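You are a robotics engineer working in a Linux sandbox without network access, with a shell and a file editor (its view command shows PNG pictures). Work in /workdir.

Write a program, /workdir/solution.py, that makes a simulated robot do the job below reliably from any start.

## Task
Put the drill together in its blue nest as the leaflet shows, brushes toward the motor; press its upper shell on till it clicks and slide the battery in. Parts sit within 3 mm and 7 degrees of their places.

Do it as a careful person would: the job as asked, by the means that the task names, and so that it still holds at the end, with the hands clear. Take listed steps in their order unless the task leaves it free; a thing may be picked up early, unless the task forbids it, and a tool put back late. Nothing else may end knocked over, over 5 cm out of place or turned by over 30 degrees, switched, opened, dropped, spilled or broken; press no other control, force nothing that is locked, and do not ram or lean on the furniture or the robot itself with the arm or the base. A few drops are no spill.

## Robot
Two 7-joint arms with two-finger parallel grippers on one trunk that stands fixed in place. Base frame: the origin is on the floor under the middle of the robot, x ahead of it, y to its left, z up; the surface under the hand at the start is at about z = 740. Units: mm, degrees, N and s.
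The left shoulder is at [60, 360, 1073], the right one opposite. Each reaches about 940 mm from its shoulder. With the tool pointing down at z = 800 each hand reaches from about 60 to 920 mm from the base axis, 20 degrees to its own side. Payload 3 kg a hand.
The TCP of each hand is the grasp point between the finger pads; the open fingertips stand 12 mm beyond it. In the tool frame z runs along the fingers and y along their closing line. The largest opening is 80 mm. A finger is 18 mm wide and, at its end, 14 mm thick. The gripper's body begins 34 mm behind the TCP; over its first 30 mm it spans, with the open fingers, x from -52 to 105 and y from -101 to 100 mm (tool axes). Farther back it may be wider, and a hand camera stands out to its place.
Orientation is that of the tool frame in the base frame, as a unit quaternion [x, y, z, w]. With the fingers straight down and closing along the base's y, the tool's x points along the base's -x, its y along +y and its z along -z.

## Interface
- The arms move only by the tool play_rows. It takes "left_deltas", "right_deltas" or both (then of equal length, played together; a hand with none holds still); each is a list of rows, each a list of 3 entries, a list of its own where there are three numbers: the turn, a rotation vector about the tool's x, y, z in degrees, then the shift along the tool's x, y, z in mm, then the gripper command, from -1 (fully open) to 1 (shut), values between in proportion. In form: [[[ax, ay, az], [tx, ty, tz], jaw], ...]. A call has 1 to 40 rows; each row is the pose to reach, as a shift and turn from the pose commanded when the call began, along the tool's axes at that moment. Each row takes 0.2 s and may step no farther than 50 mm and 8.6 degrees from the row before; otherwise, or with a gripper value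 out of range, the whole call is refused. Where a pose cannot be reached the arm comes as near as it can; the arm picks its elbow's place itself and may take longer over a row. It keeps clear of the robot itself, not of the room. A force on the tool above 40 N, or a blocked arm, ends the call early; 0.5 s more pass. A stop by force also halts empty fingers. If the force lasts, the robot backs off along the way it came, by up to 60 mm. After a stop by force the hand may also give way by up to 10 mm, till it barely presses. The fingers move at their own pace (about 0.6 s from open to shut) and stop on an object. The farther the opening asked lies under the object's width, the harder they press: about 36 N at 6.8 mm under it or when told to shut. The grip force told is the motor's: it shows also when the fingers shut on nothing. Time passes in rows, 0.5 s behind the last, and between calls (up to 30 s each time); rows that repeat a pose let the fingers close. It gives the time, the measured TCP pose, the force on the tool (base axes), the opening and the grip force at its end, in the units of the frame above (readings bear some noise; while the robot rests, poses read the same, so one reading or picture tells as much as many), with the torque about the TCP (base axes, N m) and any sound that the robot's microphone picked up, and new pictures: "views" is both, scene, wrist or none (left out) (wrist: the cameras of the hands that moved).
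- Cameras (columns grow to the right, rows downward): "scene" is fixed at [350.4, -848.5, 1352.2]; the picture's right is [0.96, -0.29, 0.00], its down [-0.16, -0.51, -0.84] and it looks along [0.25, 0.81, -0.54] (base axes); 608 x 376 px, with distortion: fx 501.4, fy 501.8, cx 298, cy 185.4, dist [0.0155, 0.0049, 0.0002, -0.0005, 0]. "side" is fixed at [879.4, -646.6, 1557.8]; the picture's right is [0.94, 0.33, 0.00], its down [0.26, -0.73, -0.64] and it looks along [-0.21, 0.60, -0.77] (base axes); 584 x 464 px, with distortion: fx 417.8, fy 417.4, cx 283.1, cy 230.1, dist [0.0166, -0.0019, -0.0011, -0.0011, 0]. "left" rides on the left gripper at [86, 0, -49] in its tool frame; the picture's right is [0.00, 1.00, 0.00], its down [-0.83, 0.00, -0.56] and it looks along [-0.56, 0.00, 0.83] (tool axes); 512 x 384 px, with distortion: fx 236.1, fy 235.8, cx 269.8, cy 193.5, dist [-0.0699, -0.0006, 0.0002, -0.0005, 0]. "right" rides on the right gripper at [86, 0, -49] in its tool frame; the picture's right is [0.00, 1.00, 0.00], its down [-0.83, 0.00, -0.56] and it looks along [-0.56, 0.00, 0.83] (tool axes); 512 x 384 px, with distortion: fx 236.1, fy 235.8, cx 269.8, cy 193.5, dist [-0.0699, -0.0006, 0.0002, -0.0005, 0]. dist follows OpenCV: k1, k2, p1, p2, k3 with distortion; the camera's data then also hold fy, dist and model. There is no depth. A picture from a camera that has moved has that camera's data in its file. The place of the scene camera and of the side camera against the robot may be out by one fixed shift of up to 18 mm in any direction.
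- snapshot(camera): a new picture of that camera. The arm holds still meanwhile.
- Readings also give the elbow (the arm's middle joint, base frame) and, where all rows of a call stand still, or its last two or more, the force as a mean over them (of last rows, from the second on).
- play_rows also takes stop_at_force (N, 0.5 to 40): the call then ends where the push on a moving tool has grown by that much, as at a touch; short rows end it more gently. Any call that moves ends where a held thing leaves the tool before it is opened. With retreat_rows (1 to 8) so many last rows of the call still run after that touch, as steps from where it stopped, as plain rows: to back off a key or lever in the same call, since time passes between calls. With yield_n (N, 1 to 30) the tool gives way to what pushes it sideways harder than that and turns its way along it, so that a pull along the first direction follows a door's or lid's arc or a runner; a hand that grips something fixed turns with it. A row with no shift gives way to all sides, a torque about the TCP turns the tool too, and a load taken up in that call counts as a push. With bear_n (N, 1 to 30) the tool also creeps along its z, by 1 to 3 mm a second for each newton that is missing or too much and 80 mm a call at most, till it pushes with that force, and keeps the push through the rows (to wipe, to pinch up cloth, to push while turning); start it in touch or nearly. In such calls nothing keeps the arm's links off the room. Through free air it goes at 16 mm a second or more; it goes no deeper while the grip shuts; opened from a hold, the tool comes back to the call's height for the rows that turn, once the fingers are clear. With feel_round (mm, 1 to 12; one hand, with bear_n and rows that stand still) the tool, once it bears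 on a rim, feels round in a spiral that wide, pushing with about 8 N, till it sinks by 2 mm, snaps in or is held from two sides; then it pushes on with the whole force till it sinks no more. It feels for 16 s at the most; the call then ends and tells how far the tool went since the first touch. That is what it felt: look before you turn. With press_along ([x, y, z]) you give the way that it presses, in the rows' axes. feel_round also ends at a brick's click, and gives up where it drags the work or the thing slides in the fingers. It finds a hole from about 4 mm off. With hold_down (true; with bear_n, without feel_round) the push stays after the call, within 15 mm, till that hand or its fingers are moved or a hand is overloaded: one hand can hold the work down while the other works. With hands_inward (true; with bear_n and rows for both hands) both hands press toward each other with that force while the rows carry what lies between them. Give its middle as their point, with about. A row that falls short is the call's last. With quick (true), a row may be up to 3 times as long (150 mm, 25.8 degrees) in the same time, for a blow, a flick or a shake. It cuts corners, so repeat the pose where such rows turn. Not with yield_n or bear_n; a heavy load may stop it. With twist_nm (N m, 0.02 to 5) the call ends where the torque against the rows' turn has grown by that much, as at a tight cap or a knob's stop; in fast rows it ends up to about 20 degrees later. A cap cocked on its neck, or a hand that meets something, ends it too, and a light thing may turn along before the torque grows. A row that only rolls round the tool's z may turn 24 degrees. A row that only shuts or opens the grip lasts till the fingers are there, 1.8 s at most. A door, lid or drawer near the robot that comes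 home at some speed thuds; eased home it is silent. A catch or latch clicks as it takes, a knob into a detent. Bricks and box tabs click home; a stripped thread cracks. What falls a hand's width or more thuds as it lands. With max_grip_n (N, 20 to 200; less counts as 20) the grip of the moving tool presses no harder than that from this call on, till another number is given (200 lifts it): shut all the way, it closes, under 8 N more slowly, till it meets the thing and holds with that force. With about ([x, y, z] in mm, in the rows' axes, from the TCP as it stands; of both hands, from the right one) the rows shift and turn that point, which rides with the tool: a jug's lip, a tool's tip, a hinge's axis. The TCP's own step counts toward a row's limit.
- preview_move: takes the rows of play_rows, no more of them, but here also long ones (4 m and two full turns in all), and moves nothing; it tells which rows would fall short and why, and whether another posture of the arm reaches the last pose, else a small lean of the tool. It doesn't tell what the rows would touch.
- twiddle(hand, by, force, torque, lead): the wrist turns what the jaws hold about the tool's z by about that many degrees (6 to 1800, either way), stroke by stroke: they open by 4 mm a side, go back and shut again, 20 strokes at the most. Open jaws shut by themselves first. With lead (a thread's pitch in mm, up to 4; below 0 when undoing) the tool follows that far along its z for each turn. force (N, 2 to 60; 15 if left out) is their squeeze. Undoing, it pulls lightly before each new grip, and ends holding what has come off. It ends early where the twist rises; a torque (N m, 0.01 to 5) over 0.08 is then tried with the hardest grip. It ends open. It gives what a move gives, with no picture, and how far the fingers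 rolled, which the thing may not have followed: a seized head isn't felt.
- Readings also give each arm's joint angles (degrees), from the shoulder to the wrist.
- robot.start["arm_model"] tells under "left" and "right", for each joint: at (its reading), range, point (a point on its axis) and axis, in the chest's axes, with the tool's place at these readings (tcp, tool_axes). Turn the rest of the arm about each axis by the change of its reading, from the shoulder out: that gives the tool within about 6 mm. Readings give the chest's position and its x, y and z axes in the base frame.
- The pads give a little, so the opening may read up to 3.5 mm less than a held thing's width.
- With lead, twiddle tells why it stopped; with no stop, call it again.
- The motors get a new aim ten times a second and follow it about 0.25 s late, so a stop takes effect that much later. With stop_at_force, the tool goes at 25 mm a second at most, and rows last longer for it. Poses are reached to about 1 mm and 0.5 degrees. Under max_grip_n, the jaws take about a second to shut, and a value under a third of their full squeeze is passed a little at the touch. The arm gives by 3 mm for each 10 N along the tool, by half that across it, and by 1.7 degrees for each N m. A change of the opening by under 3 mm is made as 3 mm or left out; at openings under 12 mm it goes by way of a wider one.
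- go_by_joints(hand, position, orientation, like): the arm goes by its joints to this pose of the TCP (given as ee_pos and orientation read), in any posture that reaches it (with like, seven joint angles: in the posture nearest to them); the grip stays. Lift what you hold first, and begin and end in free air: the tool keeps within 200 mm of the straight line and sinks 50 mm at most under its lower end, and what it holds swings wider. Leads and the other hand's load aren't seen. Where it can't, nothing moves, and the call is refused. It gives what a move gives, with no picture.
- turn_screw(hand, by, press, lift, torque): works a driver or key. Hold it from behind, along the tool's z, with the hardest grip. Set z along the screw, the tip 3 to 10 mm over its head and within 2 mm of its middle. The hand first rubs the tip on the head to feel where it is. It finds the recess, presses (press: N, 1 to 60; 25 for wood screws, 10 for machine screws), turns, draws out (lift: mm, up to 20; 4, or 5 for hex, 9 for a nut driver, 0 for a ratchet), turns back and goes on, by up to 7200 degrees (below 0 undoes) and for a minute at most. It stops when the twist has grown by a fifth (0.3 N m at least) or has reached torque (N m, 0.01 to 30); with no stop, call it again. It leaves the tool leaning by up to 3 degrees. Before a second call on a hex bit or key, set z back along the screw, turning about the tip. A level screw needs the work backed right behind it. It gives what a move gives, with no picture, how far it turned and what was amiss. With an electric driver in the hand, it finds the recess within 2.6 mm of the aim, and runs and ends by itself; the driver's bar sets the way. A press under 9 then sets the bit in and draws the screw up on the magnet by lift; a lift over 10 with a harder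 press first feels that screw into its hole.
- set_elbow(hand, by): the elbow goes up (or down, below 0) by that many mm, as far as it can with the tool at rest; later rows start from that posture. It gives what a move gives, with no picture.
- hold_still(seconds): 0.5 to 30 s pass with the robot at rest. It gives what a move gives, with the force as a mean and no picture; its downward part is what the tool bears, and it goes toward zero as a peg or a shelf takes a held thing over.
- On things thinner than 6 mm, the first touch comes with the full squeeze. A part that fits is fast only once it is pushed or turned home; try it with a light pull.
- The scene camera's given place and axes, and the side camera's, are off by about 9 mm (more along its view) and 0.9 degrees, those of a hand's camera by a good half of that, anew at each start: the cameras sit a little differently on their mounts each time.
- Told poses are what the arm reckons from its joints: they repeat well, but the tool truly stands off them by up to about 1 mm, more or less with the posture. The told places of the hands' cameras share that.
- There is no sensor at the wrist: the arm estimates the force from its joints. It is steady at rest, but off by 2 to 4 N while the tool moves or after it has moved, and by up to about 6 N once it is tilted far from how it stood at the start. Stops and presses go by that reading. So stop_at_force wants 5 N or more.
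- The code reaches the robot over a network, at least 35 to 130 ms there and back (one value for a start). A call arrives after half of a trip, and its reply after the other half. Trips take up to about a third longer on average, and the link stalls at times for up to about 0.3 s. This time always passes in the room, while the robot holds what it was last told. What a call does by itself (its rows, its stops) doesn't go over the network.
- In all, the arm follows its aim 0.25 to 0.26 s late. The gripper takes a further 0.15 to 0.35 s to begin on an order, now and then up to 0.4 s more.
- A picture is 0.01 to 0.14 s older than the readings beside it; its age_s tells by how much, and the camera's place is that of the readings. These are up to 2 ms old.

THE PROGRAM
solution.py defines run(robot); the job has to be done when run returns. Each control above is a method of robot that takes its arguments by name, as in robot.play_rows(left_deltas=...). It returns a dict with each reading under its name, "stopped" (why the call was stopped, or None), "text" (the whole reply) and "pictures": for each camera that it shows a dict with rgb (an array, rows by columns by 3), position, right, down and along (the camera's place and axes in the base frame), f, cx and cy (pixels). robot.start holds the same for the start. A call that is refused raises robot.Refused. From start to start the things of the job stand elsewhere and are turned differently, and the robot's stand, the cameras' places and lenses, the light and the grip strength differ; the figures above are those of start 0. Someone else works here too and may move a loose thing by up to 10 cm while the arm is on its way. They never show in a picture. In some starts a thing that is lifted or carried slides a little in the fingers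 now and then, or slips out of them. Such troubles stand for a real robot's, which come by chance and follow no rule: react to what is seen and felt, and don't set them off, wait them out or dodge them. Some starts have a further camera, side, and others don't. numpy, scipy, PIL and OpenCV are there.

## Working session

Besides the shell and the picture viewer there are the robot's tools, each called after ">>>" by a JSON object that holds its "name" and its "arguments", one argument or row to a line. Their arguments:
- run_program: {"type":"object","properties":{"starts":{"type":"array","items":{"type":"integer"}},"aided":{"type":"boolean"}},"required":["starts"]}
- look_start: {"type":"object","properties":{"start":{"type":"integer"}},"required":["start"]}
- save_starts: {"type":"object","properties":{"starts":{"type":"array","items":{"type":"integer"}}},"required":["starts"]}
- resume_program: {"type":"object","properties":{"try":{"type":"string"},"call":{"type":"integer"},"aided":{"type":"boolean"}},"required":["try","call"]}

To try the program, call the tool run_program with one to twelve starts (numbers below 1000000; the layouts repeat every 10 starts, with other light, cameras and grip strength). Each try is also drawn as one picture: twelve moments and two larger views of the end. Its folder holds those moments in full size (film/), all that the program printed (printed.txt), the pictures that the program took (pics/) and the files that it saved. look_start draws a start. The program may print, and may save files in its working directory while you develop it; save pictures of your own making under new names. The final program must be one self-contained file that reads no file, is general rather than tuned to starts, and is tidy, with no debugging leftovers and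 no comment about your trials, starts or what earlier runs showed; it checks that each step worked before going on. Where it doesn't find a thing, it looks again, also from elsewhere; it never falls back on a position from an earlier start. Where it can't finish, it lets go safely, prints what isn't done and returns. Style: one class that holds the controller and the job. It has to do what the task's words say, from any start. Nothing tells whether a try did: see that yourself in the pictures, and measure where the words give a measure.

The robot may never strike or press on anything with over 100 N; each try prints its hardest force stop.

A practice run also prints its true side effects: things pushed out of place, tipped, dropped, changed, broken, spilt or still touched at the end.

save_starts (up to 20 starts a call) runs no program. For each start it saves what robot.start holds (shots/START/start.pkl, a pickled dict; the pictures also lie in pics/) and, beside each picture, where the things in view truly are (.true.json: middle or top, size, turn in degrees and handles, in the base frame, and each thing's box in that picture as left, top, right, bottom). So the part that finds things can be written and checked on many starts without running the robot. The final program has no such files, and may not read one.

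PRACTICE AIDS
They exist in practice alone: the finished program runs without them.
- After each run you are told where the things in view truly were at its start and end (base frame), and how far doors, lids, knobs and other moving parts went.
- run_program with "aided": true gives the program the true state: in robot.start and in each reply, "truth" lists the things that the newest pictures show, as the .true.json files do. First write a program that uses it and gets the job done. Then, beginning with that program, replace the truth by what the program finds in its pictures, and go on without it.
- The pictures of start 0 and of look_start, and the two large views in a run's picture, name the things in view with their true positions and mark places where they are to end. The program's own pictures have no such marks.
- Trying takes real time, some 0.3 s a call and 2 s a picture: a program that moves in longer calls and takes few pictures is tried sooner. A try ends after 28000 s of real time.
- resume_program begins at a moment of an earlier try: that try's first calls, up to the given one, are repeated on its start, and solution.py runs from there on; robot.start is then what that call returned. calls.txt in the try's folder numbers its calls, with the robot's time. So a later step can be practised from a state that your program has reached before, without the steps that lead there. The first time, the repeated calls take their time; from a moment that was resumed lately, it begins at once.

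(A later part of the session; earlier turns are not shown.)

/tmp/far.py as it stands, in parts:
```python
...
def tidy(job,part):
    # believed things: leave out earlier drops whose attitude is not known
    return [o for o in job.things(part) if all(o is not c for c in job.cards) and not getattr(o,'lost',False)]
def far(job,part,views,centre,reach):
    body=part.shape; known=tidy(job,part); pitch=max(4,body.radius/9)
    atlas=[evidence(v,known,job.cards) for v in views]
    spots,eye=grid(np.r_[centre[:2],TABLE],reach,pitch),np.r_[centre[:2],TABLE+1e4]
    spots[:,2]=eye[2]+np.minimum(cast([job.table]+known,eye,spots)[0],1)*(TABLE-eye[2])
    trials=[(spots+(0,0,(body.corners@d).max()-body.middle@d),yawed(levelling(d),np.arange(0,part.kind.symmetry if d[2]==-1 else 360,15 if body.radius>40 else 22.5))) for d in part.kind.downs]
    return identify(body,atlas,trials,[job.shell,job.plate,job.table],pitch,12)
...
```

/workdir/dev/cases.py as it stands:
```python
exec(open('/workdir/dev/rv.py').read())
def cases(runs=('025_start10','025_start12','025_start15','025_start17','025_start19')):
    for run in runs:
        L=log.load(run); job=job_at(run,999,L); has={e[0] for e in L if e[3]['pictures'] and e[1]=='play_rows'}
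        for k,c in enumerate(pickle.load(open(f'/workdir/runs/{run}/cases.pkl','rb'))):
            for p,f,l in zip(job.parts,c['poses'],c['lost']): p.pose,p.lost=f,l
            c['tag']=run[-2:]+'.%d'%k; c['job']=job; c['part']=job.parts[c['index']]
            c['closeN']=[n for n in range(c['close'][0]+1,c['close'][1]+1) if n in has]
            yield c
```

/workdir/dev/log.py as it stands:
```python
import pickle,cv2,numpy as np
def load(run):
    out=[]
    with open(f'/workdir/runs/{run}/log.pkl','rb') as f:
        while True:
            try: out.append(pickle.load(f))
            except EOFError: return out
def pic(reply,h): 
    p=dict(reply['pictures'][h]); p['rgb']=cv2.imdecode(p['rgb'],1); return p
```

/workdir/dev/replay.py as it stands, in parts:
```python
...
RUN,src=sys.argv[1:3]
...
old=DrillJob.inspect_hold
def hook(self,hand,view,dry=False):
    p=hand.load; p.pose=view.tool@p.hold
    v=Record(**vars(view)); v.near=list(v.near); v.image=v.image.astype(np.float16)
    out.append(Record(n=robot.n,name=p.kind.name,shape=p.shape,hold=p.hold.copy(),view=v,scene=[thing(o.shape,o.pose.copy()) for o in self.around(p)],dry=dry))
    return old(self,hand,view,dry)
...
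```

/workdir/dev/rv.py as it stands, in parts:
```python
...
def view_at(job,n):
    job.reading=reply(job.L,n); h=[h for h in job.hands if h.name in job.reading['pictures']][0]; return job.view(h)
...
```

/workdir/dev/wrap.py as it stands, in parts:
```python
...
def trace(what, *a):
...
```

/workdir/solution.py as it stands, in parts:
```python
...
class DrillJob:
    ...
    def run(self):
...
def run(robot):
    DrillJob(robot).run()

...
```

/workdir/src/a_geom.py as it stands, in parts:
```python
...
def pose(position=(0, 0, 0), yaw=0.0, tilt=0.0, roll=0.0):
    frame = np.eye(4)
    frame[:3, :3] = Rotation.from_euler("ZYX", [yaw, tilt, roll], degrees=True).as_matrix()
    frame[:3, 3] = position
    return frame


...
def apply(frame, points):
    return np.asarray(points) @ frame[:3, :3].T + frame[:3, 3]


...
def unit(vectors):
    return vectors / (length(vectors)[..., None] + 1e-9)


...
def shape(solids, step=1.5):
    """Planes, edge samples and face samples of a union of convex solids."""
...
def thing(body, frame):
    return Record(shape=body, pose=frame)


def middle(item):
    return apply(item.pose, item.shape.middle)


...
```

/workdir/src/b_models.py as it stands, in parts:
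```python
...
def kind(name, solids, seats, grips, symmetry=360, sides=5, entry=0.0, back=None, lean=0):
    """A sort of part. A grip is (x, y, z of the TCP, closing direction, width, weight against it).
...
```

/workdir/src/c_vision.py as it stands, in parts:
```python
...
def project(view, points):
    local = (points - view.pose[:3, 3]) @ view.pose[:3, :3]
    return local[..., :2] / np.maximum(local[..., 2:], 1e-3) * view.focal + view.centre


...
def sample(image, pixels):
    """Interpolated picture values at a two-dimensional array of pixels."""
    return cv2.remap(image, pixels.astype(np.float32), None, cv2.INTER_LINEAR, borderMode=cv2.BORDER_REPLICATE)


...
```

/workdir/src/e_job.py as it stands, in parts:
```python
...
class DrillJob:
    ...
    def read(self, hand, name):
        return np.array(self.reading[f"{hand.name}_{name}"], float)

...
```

```bash
cd /workdir; export OMP_NUM_THREADS=1 OPENBLAS_NUM_THREADS=1
cat > /tmp/b.py <<'E'
__name__='x'
exec(open('/tmp/far.py').read())
R={t:(a,b) for k in '01' for t,a,b in pickle.load(open('/tmp/close%s.pkl'%k,'rb'))}
for c in cases():
    job=c['job']; p=c['part']; t=c['truth']; f=R[c['tag']][1]
    if p.kind.name not in('capacitor','brush holder'): continue
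    known=tidy(job,p); it=thing(p.shape,f); H=p.shape.high[2]; s=''
    for n in c['closeN']:
        v=view_at(job,n); eye=v.pose[:3,3]; up=f[:3,2]@unit(eye-middle(it)); z=H if up>0 else 0
        if abs(up)<.25: continue
        y0=2*(p.kind.symmetry==360)
        pts=apply(f,[(x,y+y0,z) for x in(-1.5,0,1.5) for y in (-1.5,0,1.5)]); rim=apply(f,[(x,y,z) for x in(-4.8,4.8) for y in (-3,0,3)] if y0 else [(0,0,15)])
        g=lambda q:np.median(sample(v.image,project(v,q)[None])[0],0)
        s+=' | %s %.1f %s %s'%('top' if up>0 else 'bot',abs(up),np.round(g(pts),2),np.round(g(rim),2))
    print(p.kind.name[:5],c['tag'],s)
E
python3 /tmp/b.py
```

```text
capac 10.1  | bot 0.4 [0.15 0.25 0.54] [0.16 0.26 0.53] | top 0.4 [0.3  0.33 0.29] [0.29 0.44 0.48]
brush 10.6  | top 0.6 [0.08 0.08 0.08] [0.22 0.2  0.23] | bot 0.3 [0.18 0.17 0.11] [0.22 0.22 0.15]
brush 12.0  | top 0.5 [0.26 0.18 0.12] [0.29 0.19 0.12] | bot 0.4 [0.45 0.41 0.33] [0.42 0.35 0.3 ]
capac 15.4  | top 0.4 [0.44 0.44 0.42] [0.43 0.54 0.97] | bot 0.4 [0.23 0.26 0.42] [0.24 0.37 0.79]
brush 15.7  | top 0.7 [0.32 0.31 0.29] [1.03 0.85 0.46] | top 0.9 [0.32 0.33 0.32] [1.07 0.87 0.44] | top 0.9 [0.23 0.23 0.23] [0.61 0.5  0.25]
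capac 17.0  | bot 0.4 [0.2  0.24 0.3 ] [0.45 0.54 0.9 ] | top 0.4 [0.15 0.27 0.62] [0.36 0.56 1.21]
brush 17.4  | top 0.9 [0.21 0.21 0.22] [0.57 0.44 0.19] | top 0.9 [0.21 0.2  0.21] [0.57 0.45 0.21] | top 0.7 [0.18 0.17 0.16] [0.45 0.36 0.22]
brush 19.3  | top 0.9 [0.26 0.24 0.22] [0.81 0.65 0.33] | top 0.8 [0.31 0.29 0.28] [0.74 0.6  0.32] | top 0.8 [0.27 0.26 0.24] [0.63 0.53 0.37]
capac 19.8  | bot 0.7 [0.24 0.29 0.34] [0.9  0.97 1.32]
```

```bash
cd /workdir; python3 - <<'E'
import re,glob,collections,numpy as np
np.set_printoptions(precision=1,suppress=True,linewidth=200)
A=collections.defaultdict(list); S=collections.defaultdict(list)
for f in glob.glob('runs/019_*/trace.txt')+glob.glob('runs/024_*/trace.txt'):
    L=open(f).read().split('\n'); seen=collections.Counter()
    for l in L:
        m=re.match(r'#(\d+) +fit seated (.*) support (\S+) spread .* delta \[(.*)\]',l)
        if m: seen[m[2]]+=1; A[m[2],seen[m[2]]>1+(m[2][:2]=='br')].append([float(m[3])]+[float(x) for x in m[4].split()])
        m=re.match(r'#(\d+) +recognise (.*) \[(.*)\] newest (\S+)',l)
        if m and 'None' not in m[3]: S[m[2]].append(max(float(x) for x in m[3].split(',')))
for k in sorted(A):
    a=np.array(A[k]); print('%-16s'%k[0],'late ' if k[1] else 'first',len(a),'sup min %.2f'%a[:,0].min(),'mean',a[:,1:].mean(0),'maxabs',abs(a[:,1:]).max(0))
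print({k:np.round(np.percentile(v,[0,10,50]),2).tolist() for k,v in S.items()})
E
```

```text
battery          first 7 sup min 0.34 mean [-0.1  1.6 -0.5 -0.1  0.1  0.1] maxabs [0.5 3.1 1.2 1.1 0.5 0.5]
battery          late  1 sup min 0.72 mean [ 0.2  0.6 -0.6 -0.2  0.2 -0.2] maxabs [0.2 0.6 0.6 0.2 0.2 0.2]
belt clip        first 8 sup min 0.44 mean [-0.3  0.2  0.5 -2.1 -0.2  0.1] maxabs [1.1 1.1 1.1 3.7 4.1 1. ]
belt clip        late  14 sup min 0.63 mean [-0.  -0.9  1.  -6.2 -0.5  0.4] maxabs [ 1.1  2.3  1.9 10.8  7.5  1.9]
brush holder     first 18 sup min 0.21 mean [-0.2 -0.1  0.7  0.1 -0.4  0.6] maxabs [1.2 1.3 1.6 3.6 4.2 4.3]
brush holder     late  28 sup min 0.00 mean [-0.1  0.2  0.2  0.6 -0.  -0.2] maxabs [0.5 2.  0.7 4.8 1.2 1.2]
capacitor        first 7 sup min 0.63 mean [-0.5  0.4 -0.2  0.2 -0.1 -0.7] maxabs [1.4 1.1 0.4 1.1 0.6 4.1]
capacitor        late  14 sup min 0.00 mean [ 0.   0.1  0.   0.  -0.3 -0. ] maxabs [0.9 0.5 0.5 0.9 1.7 0.5]
control board    first 7 sup min 0.59 mean [ 0.2  0.1  0.6 -0.2 -0.1 -0. ] maxabs [0.9 0.7 1.2 1.3 0.7 0.5]
control board    late  14 sup min 0.00 mean [-0.1 -0.   0.4 -0.   0.1 -0. ] maxabs [0.8 0.5 1.  0.3 1.  0.4]
dust filter      first 9 sup min 0.71 mean [ 0.7 -0.2  0.6  0.  -1.5 -0.1] maxabs [1.5 1.7 1.  0.4 3.  0.8]
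dust filter      late  14 sup min 0.00 mean [-0.5  0.   0.5  0.4  1.7  0.2] maxabs [1.7 1.4 1.9 4.  6.  0.6]
gear unit        first 7 sup min 0.47 mean [ 0.3 -0.4  0.9  0.1  0.1 -0.1] maxabs [2.1 2.3 1.6 4.1 0.7 0.3]
gear unit        late  14 sup min 0.34 mean [ 0.7 -0.2  0.5  0.2 -0.7  0.1] maxabs [2.  0.9 1.  1.4 1.4 0.8]
motor            first 8 sup min 0.47 mean [ 0.   0.1  0.9 -2.  -0.6 -0.5] maxabs [1.3 1.4 1.3 6.2 1.4 1.5]
motor            late  14 sup min 0.00 mean [ 0.3  0.   0.2 -0.1 -0.2  0.1] maxabs [0.8 0.8 0.8 2.2 0.7 1. ]
reversing lever  first 9 sup min 0.42 mean [ 0.3 -0.1 -0.1 -3.7  0.1  0.4] maxabs [1.5 0.9 1.1 7.1 3.4 1. ]
reversing lever  late  14 sup min 0.44 mean [ 0.2 -0.5  0.9 -6.3  0.5  0.4] maxabs [0.8 1.3 1.9 9.9 3.2 2.5]
speed slide      first 9 sup min 0.50 mean [ 0.8 -0.3  0.8 -0.5 -2.   0.2] maxabs [2.2 1.4 1.9 1.1 9.9 1. ]
speed slide      late  14 sup min 0.00 mean [ 0.2 -0.5 -0.  -1.5 -0.9  0.1] maxabs [0.8 1.1 0.6 3.3 2.5 1.5]
terminal block   first 7 sup min 0.50 mean [ 0.1 -0.3  0.4 -0.2 -0.3 -0. ] maxabs [0.7 1.1 0.8 1.1 2.7 0.8]
terminal block   late  14 sup min 0.00 mean [-0.  -0.1  0.2 -0.1 -0.2 -0.1] maxabs [0.7 1.2 0.8 2.  0.9 0.5]
trigger switch   first 7 sup min 0.33 mean [ 0.3  0.   0.8  0.  -0.6 -0.1] maxabs [1.9 0.8 1.3 2.3 4.4 1.3]
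trigger switch   late  14 sup min 0.51 mean [ 0.3 -2.2  0.4 -1.3 -0.5 -2.4] maxabs [1.  4.9 1.1 3.3 1.5 6.6]
upper shell      first 7 sup min 0.39 mean [-0.3  0.   0.4 -0.1 -0.   0.1] maxabs [0.7 0.8 1.9 0.5 0.4 0.3]
upper shell      late  7 sup min 0.61 mean [ 0.1  0.   0.  -0.   0.3  0. ] maxabs [0.1 0.1 0.  0.2 0.3 0. ]
work light       first 9 sup min 0.44 mean [-0.3  0.4  0.9  0.7  1.8  0.3] maxabs [2.  1.6 2.  1.6 8.2 1.1]
work light       late  14 sup min 0.53 mean [-0.2  0.1  0.5  0.5  0.8  0.7] maxabs [0.7 1.1 1.  2.6 1.8 2.1]
{'brush holder': [0.41, 0.63, 0.8], 'dust filter': [0.46, 0.53, 0.64], 'reversing lever': [0.19, 0.6, 0.68], 'work light': [0.2, 0.3, 0.42], 'speed slide': [0.55, 0.64, 0.72], 'belt clip': [0.13, 0.23, 0.3], 'motor': [0.16, 0.29, 0.44], 'gear unit': [-0.11, 0.3, 0.39], 'terminal block': [0.27, 0.31, 0.45], 'control board': [0.35, 0.67, 0.82], 'capacitor': [0.58, 0.61, 0.69], 'trigger switch': [0.36, 0.47, 0.62], 'upper shell': [0.31, 0.34, 0.5], 'battery': [0.38, 0.46, 0.72]}
```

```bash
cd /workdir; for r in runs/024_start[5679]; do echo $r; grep -E "TILT" $r/trace.txt | awk '{printf "%s %s%s, ", $1, substr($3,1,1), $(NF-2)}'; echo; grep JUDGE $r/trace.txt | tail -1| tr '|' '\n' | grep -E "revers|belt|trigger|gear|batt|upper" | tr '\n' '|'; echo; grep -E "PLAN (upper|battery)" $r/trace.txt | cut -c1-22 | tr '\n' ' '; echo; done
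```

```text
runs/024_start5
#117 y1, #124 y4, #126 y3, #194 b1, #203 y4, #203 b4, #205 b2, #246 y5, #248 y6, #248 b4, #330 b6, 
JUDGE gear un [0.4 -0.6 0.0] y1 t0 | reversi [-0.8 0.6 -0.9] y-0 t6 | belt cl [0.2 1.0 0.1] y-0 t6 | trigger [-0.3 0.6 0.0] y-0 t0 | battery [-0.1 1.9 -0.1] y-0 t0 | upper s [-0.0 -0.0 -0.0] y-0 t0|
#349 PLAN upper shell  #377 PLAN battery left 
runs/024_start6
#138 y5, #140 y3, #191 b5, #193 b1, #216 y4, #216 b2, #217 y6, #217 b3, #218 b2, #258 b3, 
JUDGE gear un [-0.1 -0.2 0.0] y0 t0 | reversi [0.0 0.5 -0.9] y0 t6 | belt cl [0.7 -0.6 0.1] y0 t3 | trigger [-0.4 -0.4 0.0] y0 t0 | battery [-0.3 1.1 -0.1] y0 t0 | upper s [0.0 -0.0 -0.0] y0 t0|
#324 PLAN upper shell  #351 PLAN battery righ 
runs/024_start7
#140 y5, #142 y3, #161 y2, #162 y3, #193 b1, #203 b4, #205 b2, #239 y4, #239 b3, #241 y7, #241 b5, #242 y6, #242 b4, #264 b5, #303 y7, #324 b1, #325 b5, #361 b4, 
JUDGE gear un [-0.9 -0.9 0.0] y-0 t0 | reversi [0.1 -0.4 -0.9] y-0 t7 | belt cl [0.5 0.2 0.1] y-0 t4 | trigger [0.7 -0.4 0.0] y-0 t0 | battery [0.3 0.0 -0.1] y-0 t0 | upper s [0.0 -0.0 -0.0] y-0 t0|
#345 PLAN upper shell  #368 PLAN battery righ 
runs/024_start9
#122 y5, #177 b1, #188 y6, #188 b5, #190 b3, #241 b5, 
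JUDGE gear un [0.1 0.3 0.0] y0 t0 | reversi [-0.6 0.8 -0.9] y0 t6 | belt cl [0.6 0.4 0.1] y0 t5 | trigger [-0.3 -0.4 0.0] y0 t0 | battery [-1.0 1.5 -0.1] y0 t0 | upper s [0.0 -0.0 -0.0] y0 t0|
#368 PLAN upper shell  #395 PLAN battery righ 
```

```bash
cd /workdir; cat dev/replay.py dev/t22.py; ls runs/024_start9 | grep -v "tile_\|state_"; sed -n '/^#32[2-6] /p' runs/024_start7/trace.txt | cut -c1-210; grep "PLAN capacitor" runs/024_start7/trace.txt
```

```text
# replay a logged run with the code that made it; dumps the in-hand views
import sys,pickle,glob,os,copy; sys.path.insert(0,'/workdir/dev')
import log
RUN,src=sys.argv[1:3]
for f in sorted(glob.glob('/workdir/src/[a-d]_*.py')): exec(open(f).read())
exec(open(src).read()); trace=lambda *a:None
L=log.load(RUN)
def rep(e):
    r=dict(e[3]); r['pictures']={h:log.pic(r,h) for h in r['pictures']}; return r
class Fake:
    class Refused(Exception): pass
    def __init__(s): s.start=rep(L[0]); s.n=0
    def __getattr__(s,name):
        def call(**a):
            s.n+=1; assert L[s.n][1]==name,(s.n,name,L[s.n][1]); return rep(L[s.n])
        return call
robot=Fake(); job=DrillJob(robot); out=[]
fs=sorted(glob.glob(f'/workdir/runs/{RUN}/state_*.pkl')); robot.n,st=pickle.load(open(fs[0],'rb')); st.pop('robot'); job.__dict__.update(st)
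old=DrillJob.inspect_hold
def hook(self,hand,view,dry=False):
    p=hand.load; p.pose=view.tool@p.hold
    v=Record(**vars(view)); v.near=list(v.near); v.image=v.image.astype(np.float16)
    out.append(Record(n=robot.n,name=p.kind.name,shape=p.shape,hold=p.hold.copy(),view=v,scene=[thing(o.shape,o.pose.copy()) for o in self.around(p)],dry=dry))
    return old(self,hand,view,dry)
DrillJob.inspect_hold=hook
job.run()
for p in job.parts: p.shape.templates.clear()
pickle.dump(out,open(f'/tmp/holds_{RUN}.pkl','wb')); print(RUN,len(out),robot.n)
exec(open('dev/rv.py').read())
for RUN in sys.argv[1:]:
    t0=time.time()
    for h in pickle.load(open(f'/tmp/holds_{RUN}.pkl','rb')):
        v=h.view; v.image=v.image.astype(np.float32); maps=evidence(v,[])
        frame=v.tool@h.hold; drops=np.arange(-2,12.1,.5)
        c=apply(frame,h.shape.middle)-drops[:,None]*[0,0,1]
        s=scores(maps,h.shape,c,frame[None,:3,:3]).ravel()
        b=s.argmax()
        seen=thing(h.shape,raised(frame,-drops[b])); fit=refine(seen,[v],h.scene,np.r_[.5*abs(h.hold[1,:2]),1,.3,.3,.5],(2.5,1.5,1.5))
        d=(seen.pose-frame)[2,3]
        print(RUN[-1],h.n,h.name[:8],'dry' if h.dry else '   ','best %.1f %.2f zero %.2f'%(drops[b],s[b],s[2:7].max()),'fit %.1f s %.2f'%(-d,fit[0]),'<<<' if abs(d)>1 else '')
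    print(time.time()-t0)
calls.txt
film
film.png
log.pkl
pics
printed.txt
solution.py
trace.txt
#322   . l [620.5 -3.2 781.9] miss [-0.3 1.4 -1.0 -0.1 -0.0 0.1] F [-0.7 0.3 3.2] gap 12.1 40.2 {'stop_at_force': 9} 
#322 note down capacitor [0.09 -0.09 -0.98 -0.01 -0.11 -0.10]
#323   . l [620.6 -3.4 781.9] miss [0.1 0.2 0.0 0.0 -0.1 0.1] F [-1.8 2.8 2.1] gap 12.1 40.4  
#324 TILT belt clip 1 t 698.5
#324   . l [621.5 -3.1 783.3] miss [1.0 0.1 -1.4 -0.0 -0.0 -0.0] F [0.6 -0.2 1.4] gap 20.0 0.1  stopped in row 1 (left hand): the force on the tool passed its limit at 40 N (the readings are from after the stop
#325 TILT belt clip 5 t 700.2
#325   . l [621.6 -3.7 811.9] miss [-0.0 0.6 -0.6 -0.0 -0.0 0.0] F [-0.1 -0.2 0.1] gap 25.9 0.0  
#326   . l [562.3 -14.1 832.1] miss [-0.2 0.4 -0.1 -0.0 -0.0 0.0] F [0.2 -1.2 0.6] gap 25.9 0.0  
#326   fit seated capacitor support 0.63 spread [0.11 0.28 0.09 0.52 0.26 3.61] delta [0.28 0.95 -0.04 0.40 -0.43 -1.18]
#308 PLAN capacitor left cost 7 at [830 252 769 -10 -0 0] w 13 26 26  cpu 147 t 666
```

```bash
cd /workdir; export OMP_NUM_THREADS=1 OPENBLAS_NUM_THREADS=1
python3 - <<'E'
s=open('dev/replay.py').read()
s=s.replace("RUN,src=sys.argv[1:3]\nfor f in sorted(glob.glob('/workdir/src/[a-d]_*.py')): exec(open(f).read())\nexec(open(src).read()); trace=lambda *a:None","RUN=sys.argv[1]\nexec(open(f'/workdir/runs/{RUN}/solution.py').read()); trace=lambda *a:None")
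s=s.replace("def hook(self,hand,view,dry=False)","def hook(self,hand,view)").replace(",dry=dry","").replace("old(self,hand,view,dry)","old(self,hand,view)")
s=s.replace("s.n+=1; assert","s.n+=1\n            while L[s.n][1]=='snapshot': s.n+=1\n            assert").replace("job.run()","try: job.run()\nexcept Exception as e: print('ended',repr(e)[:80])")
open('dev/replay.py','w').write(s)
E
(for r in 4 5 6 7 9; do timeout 500 python3 dev/replay.py 024_start$r | tail -2; done > /tmp/replay.txt 2>&1 &) ; sleep 1; echo started
```

```text
started
```

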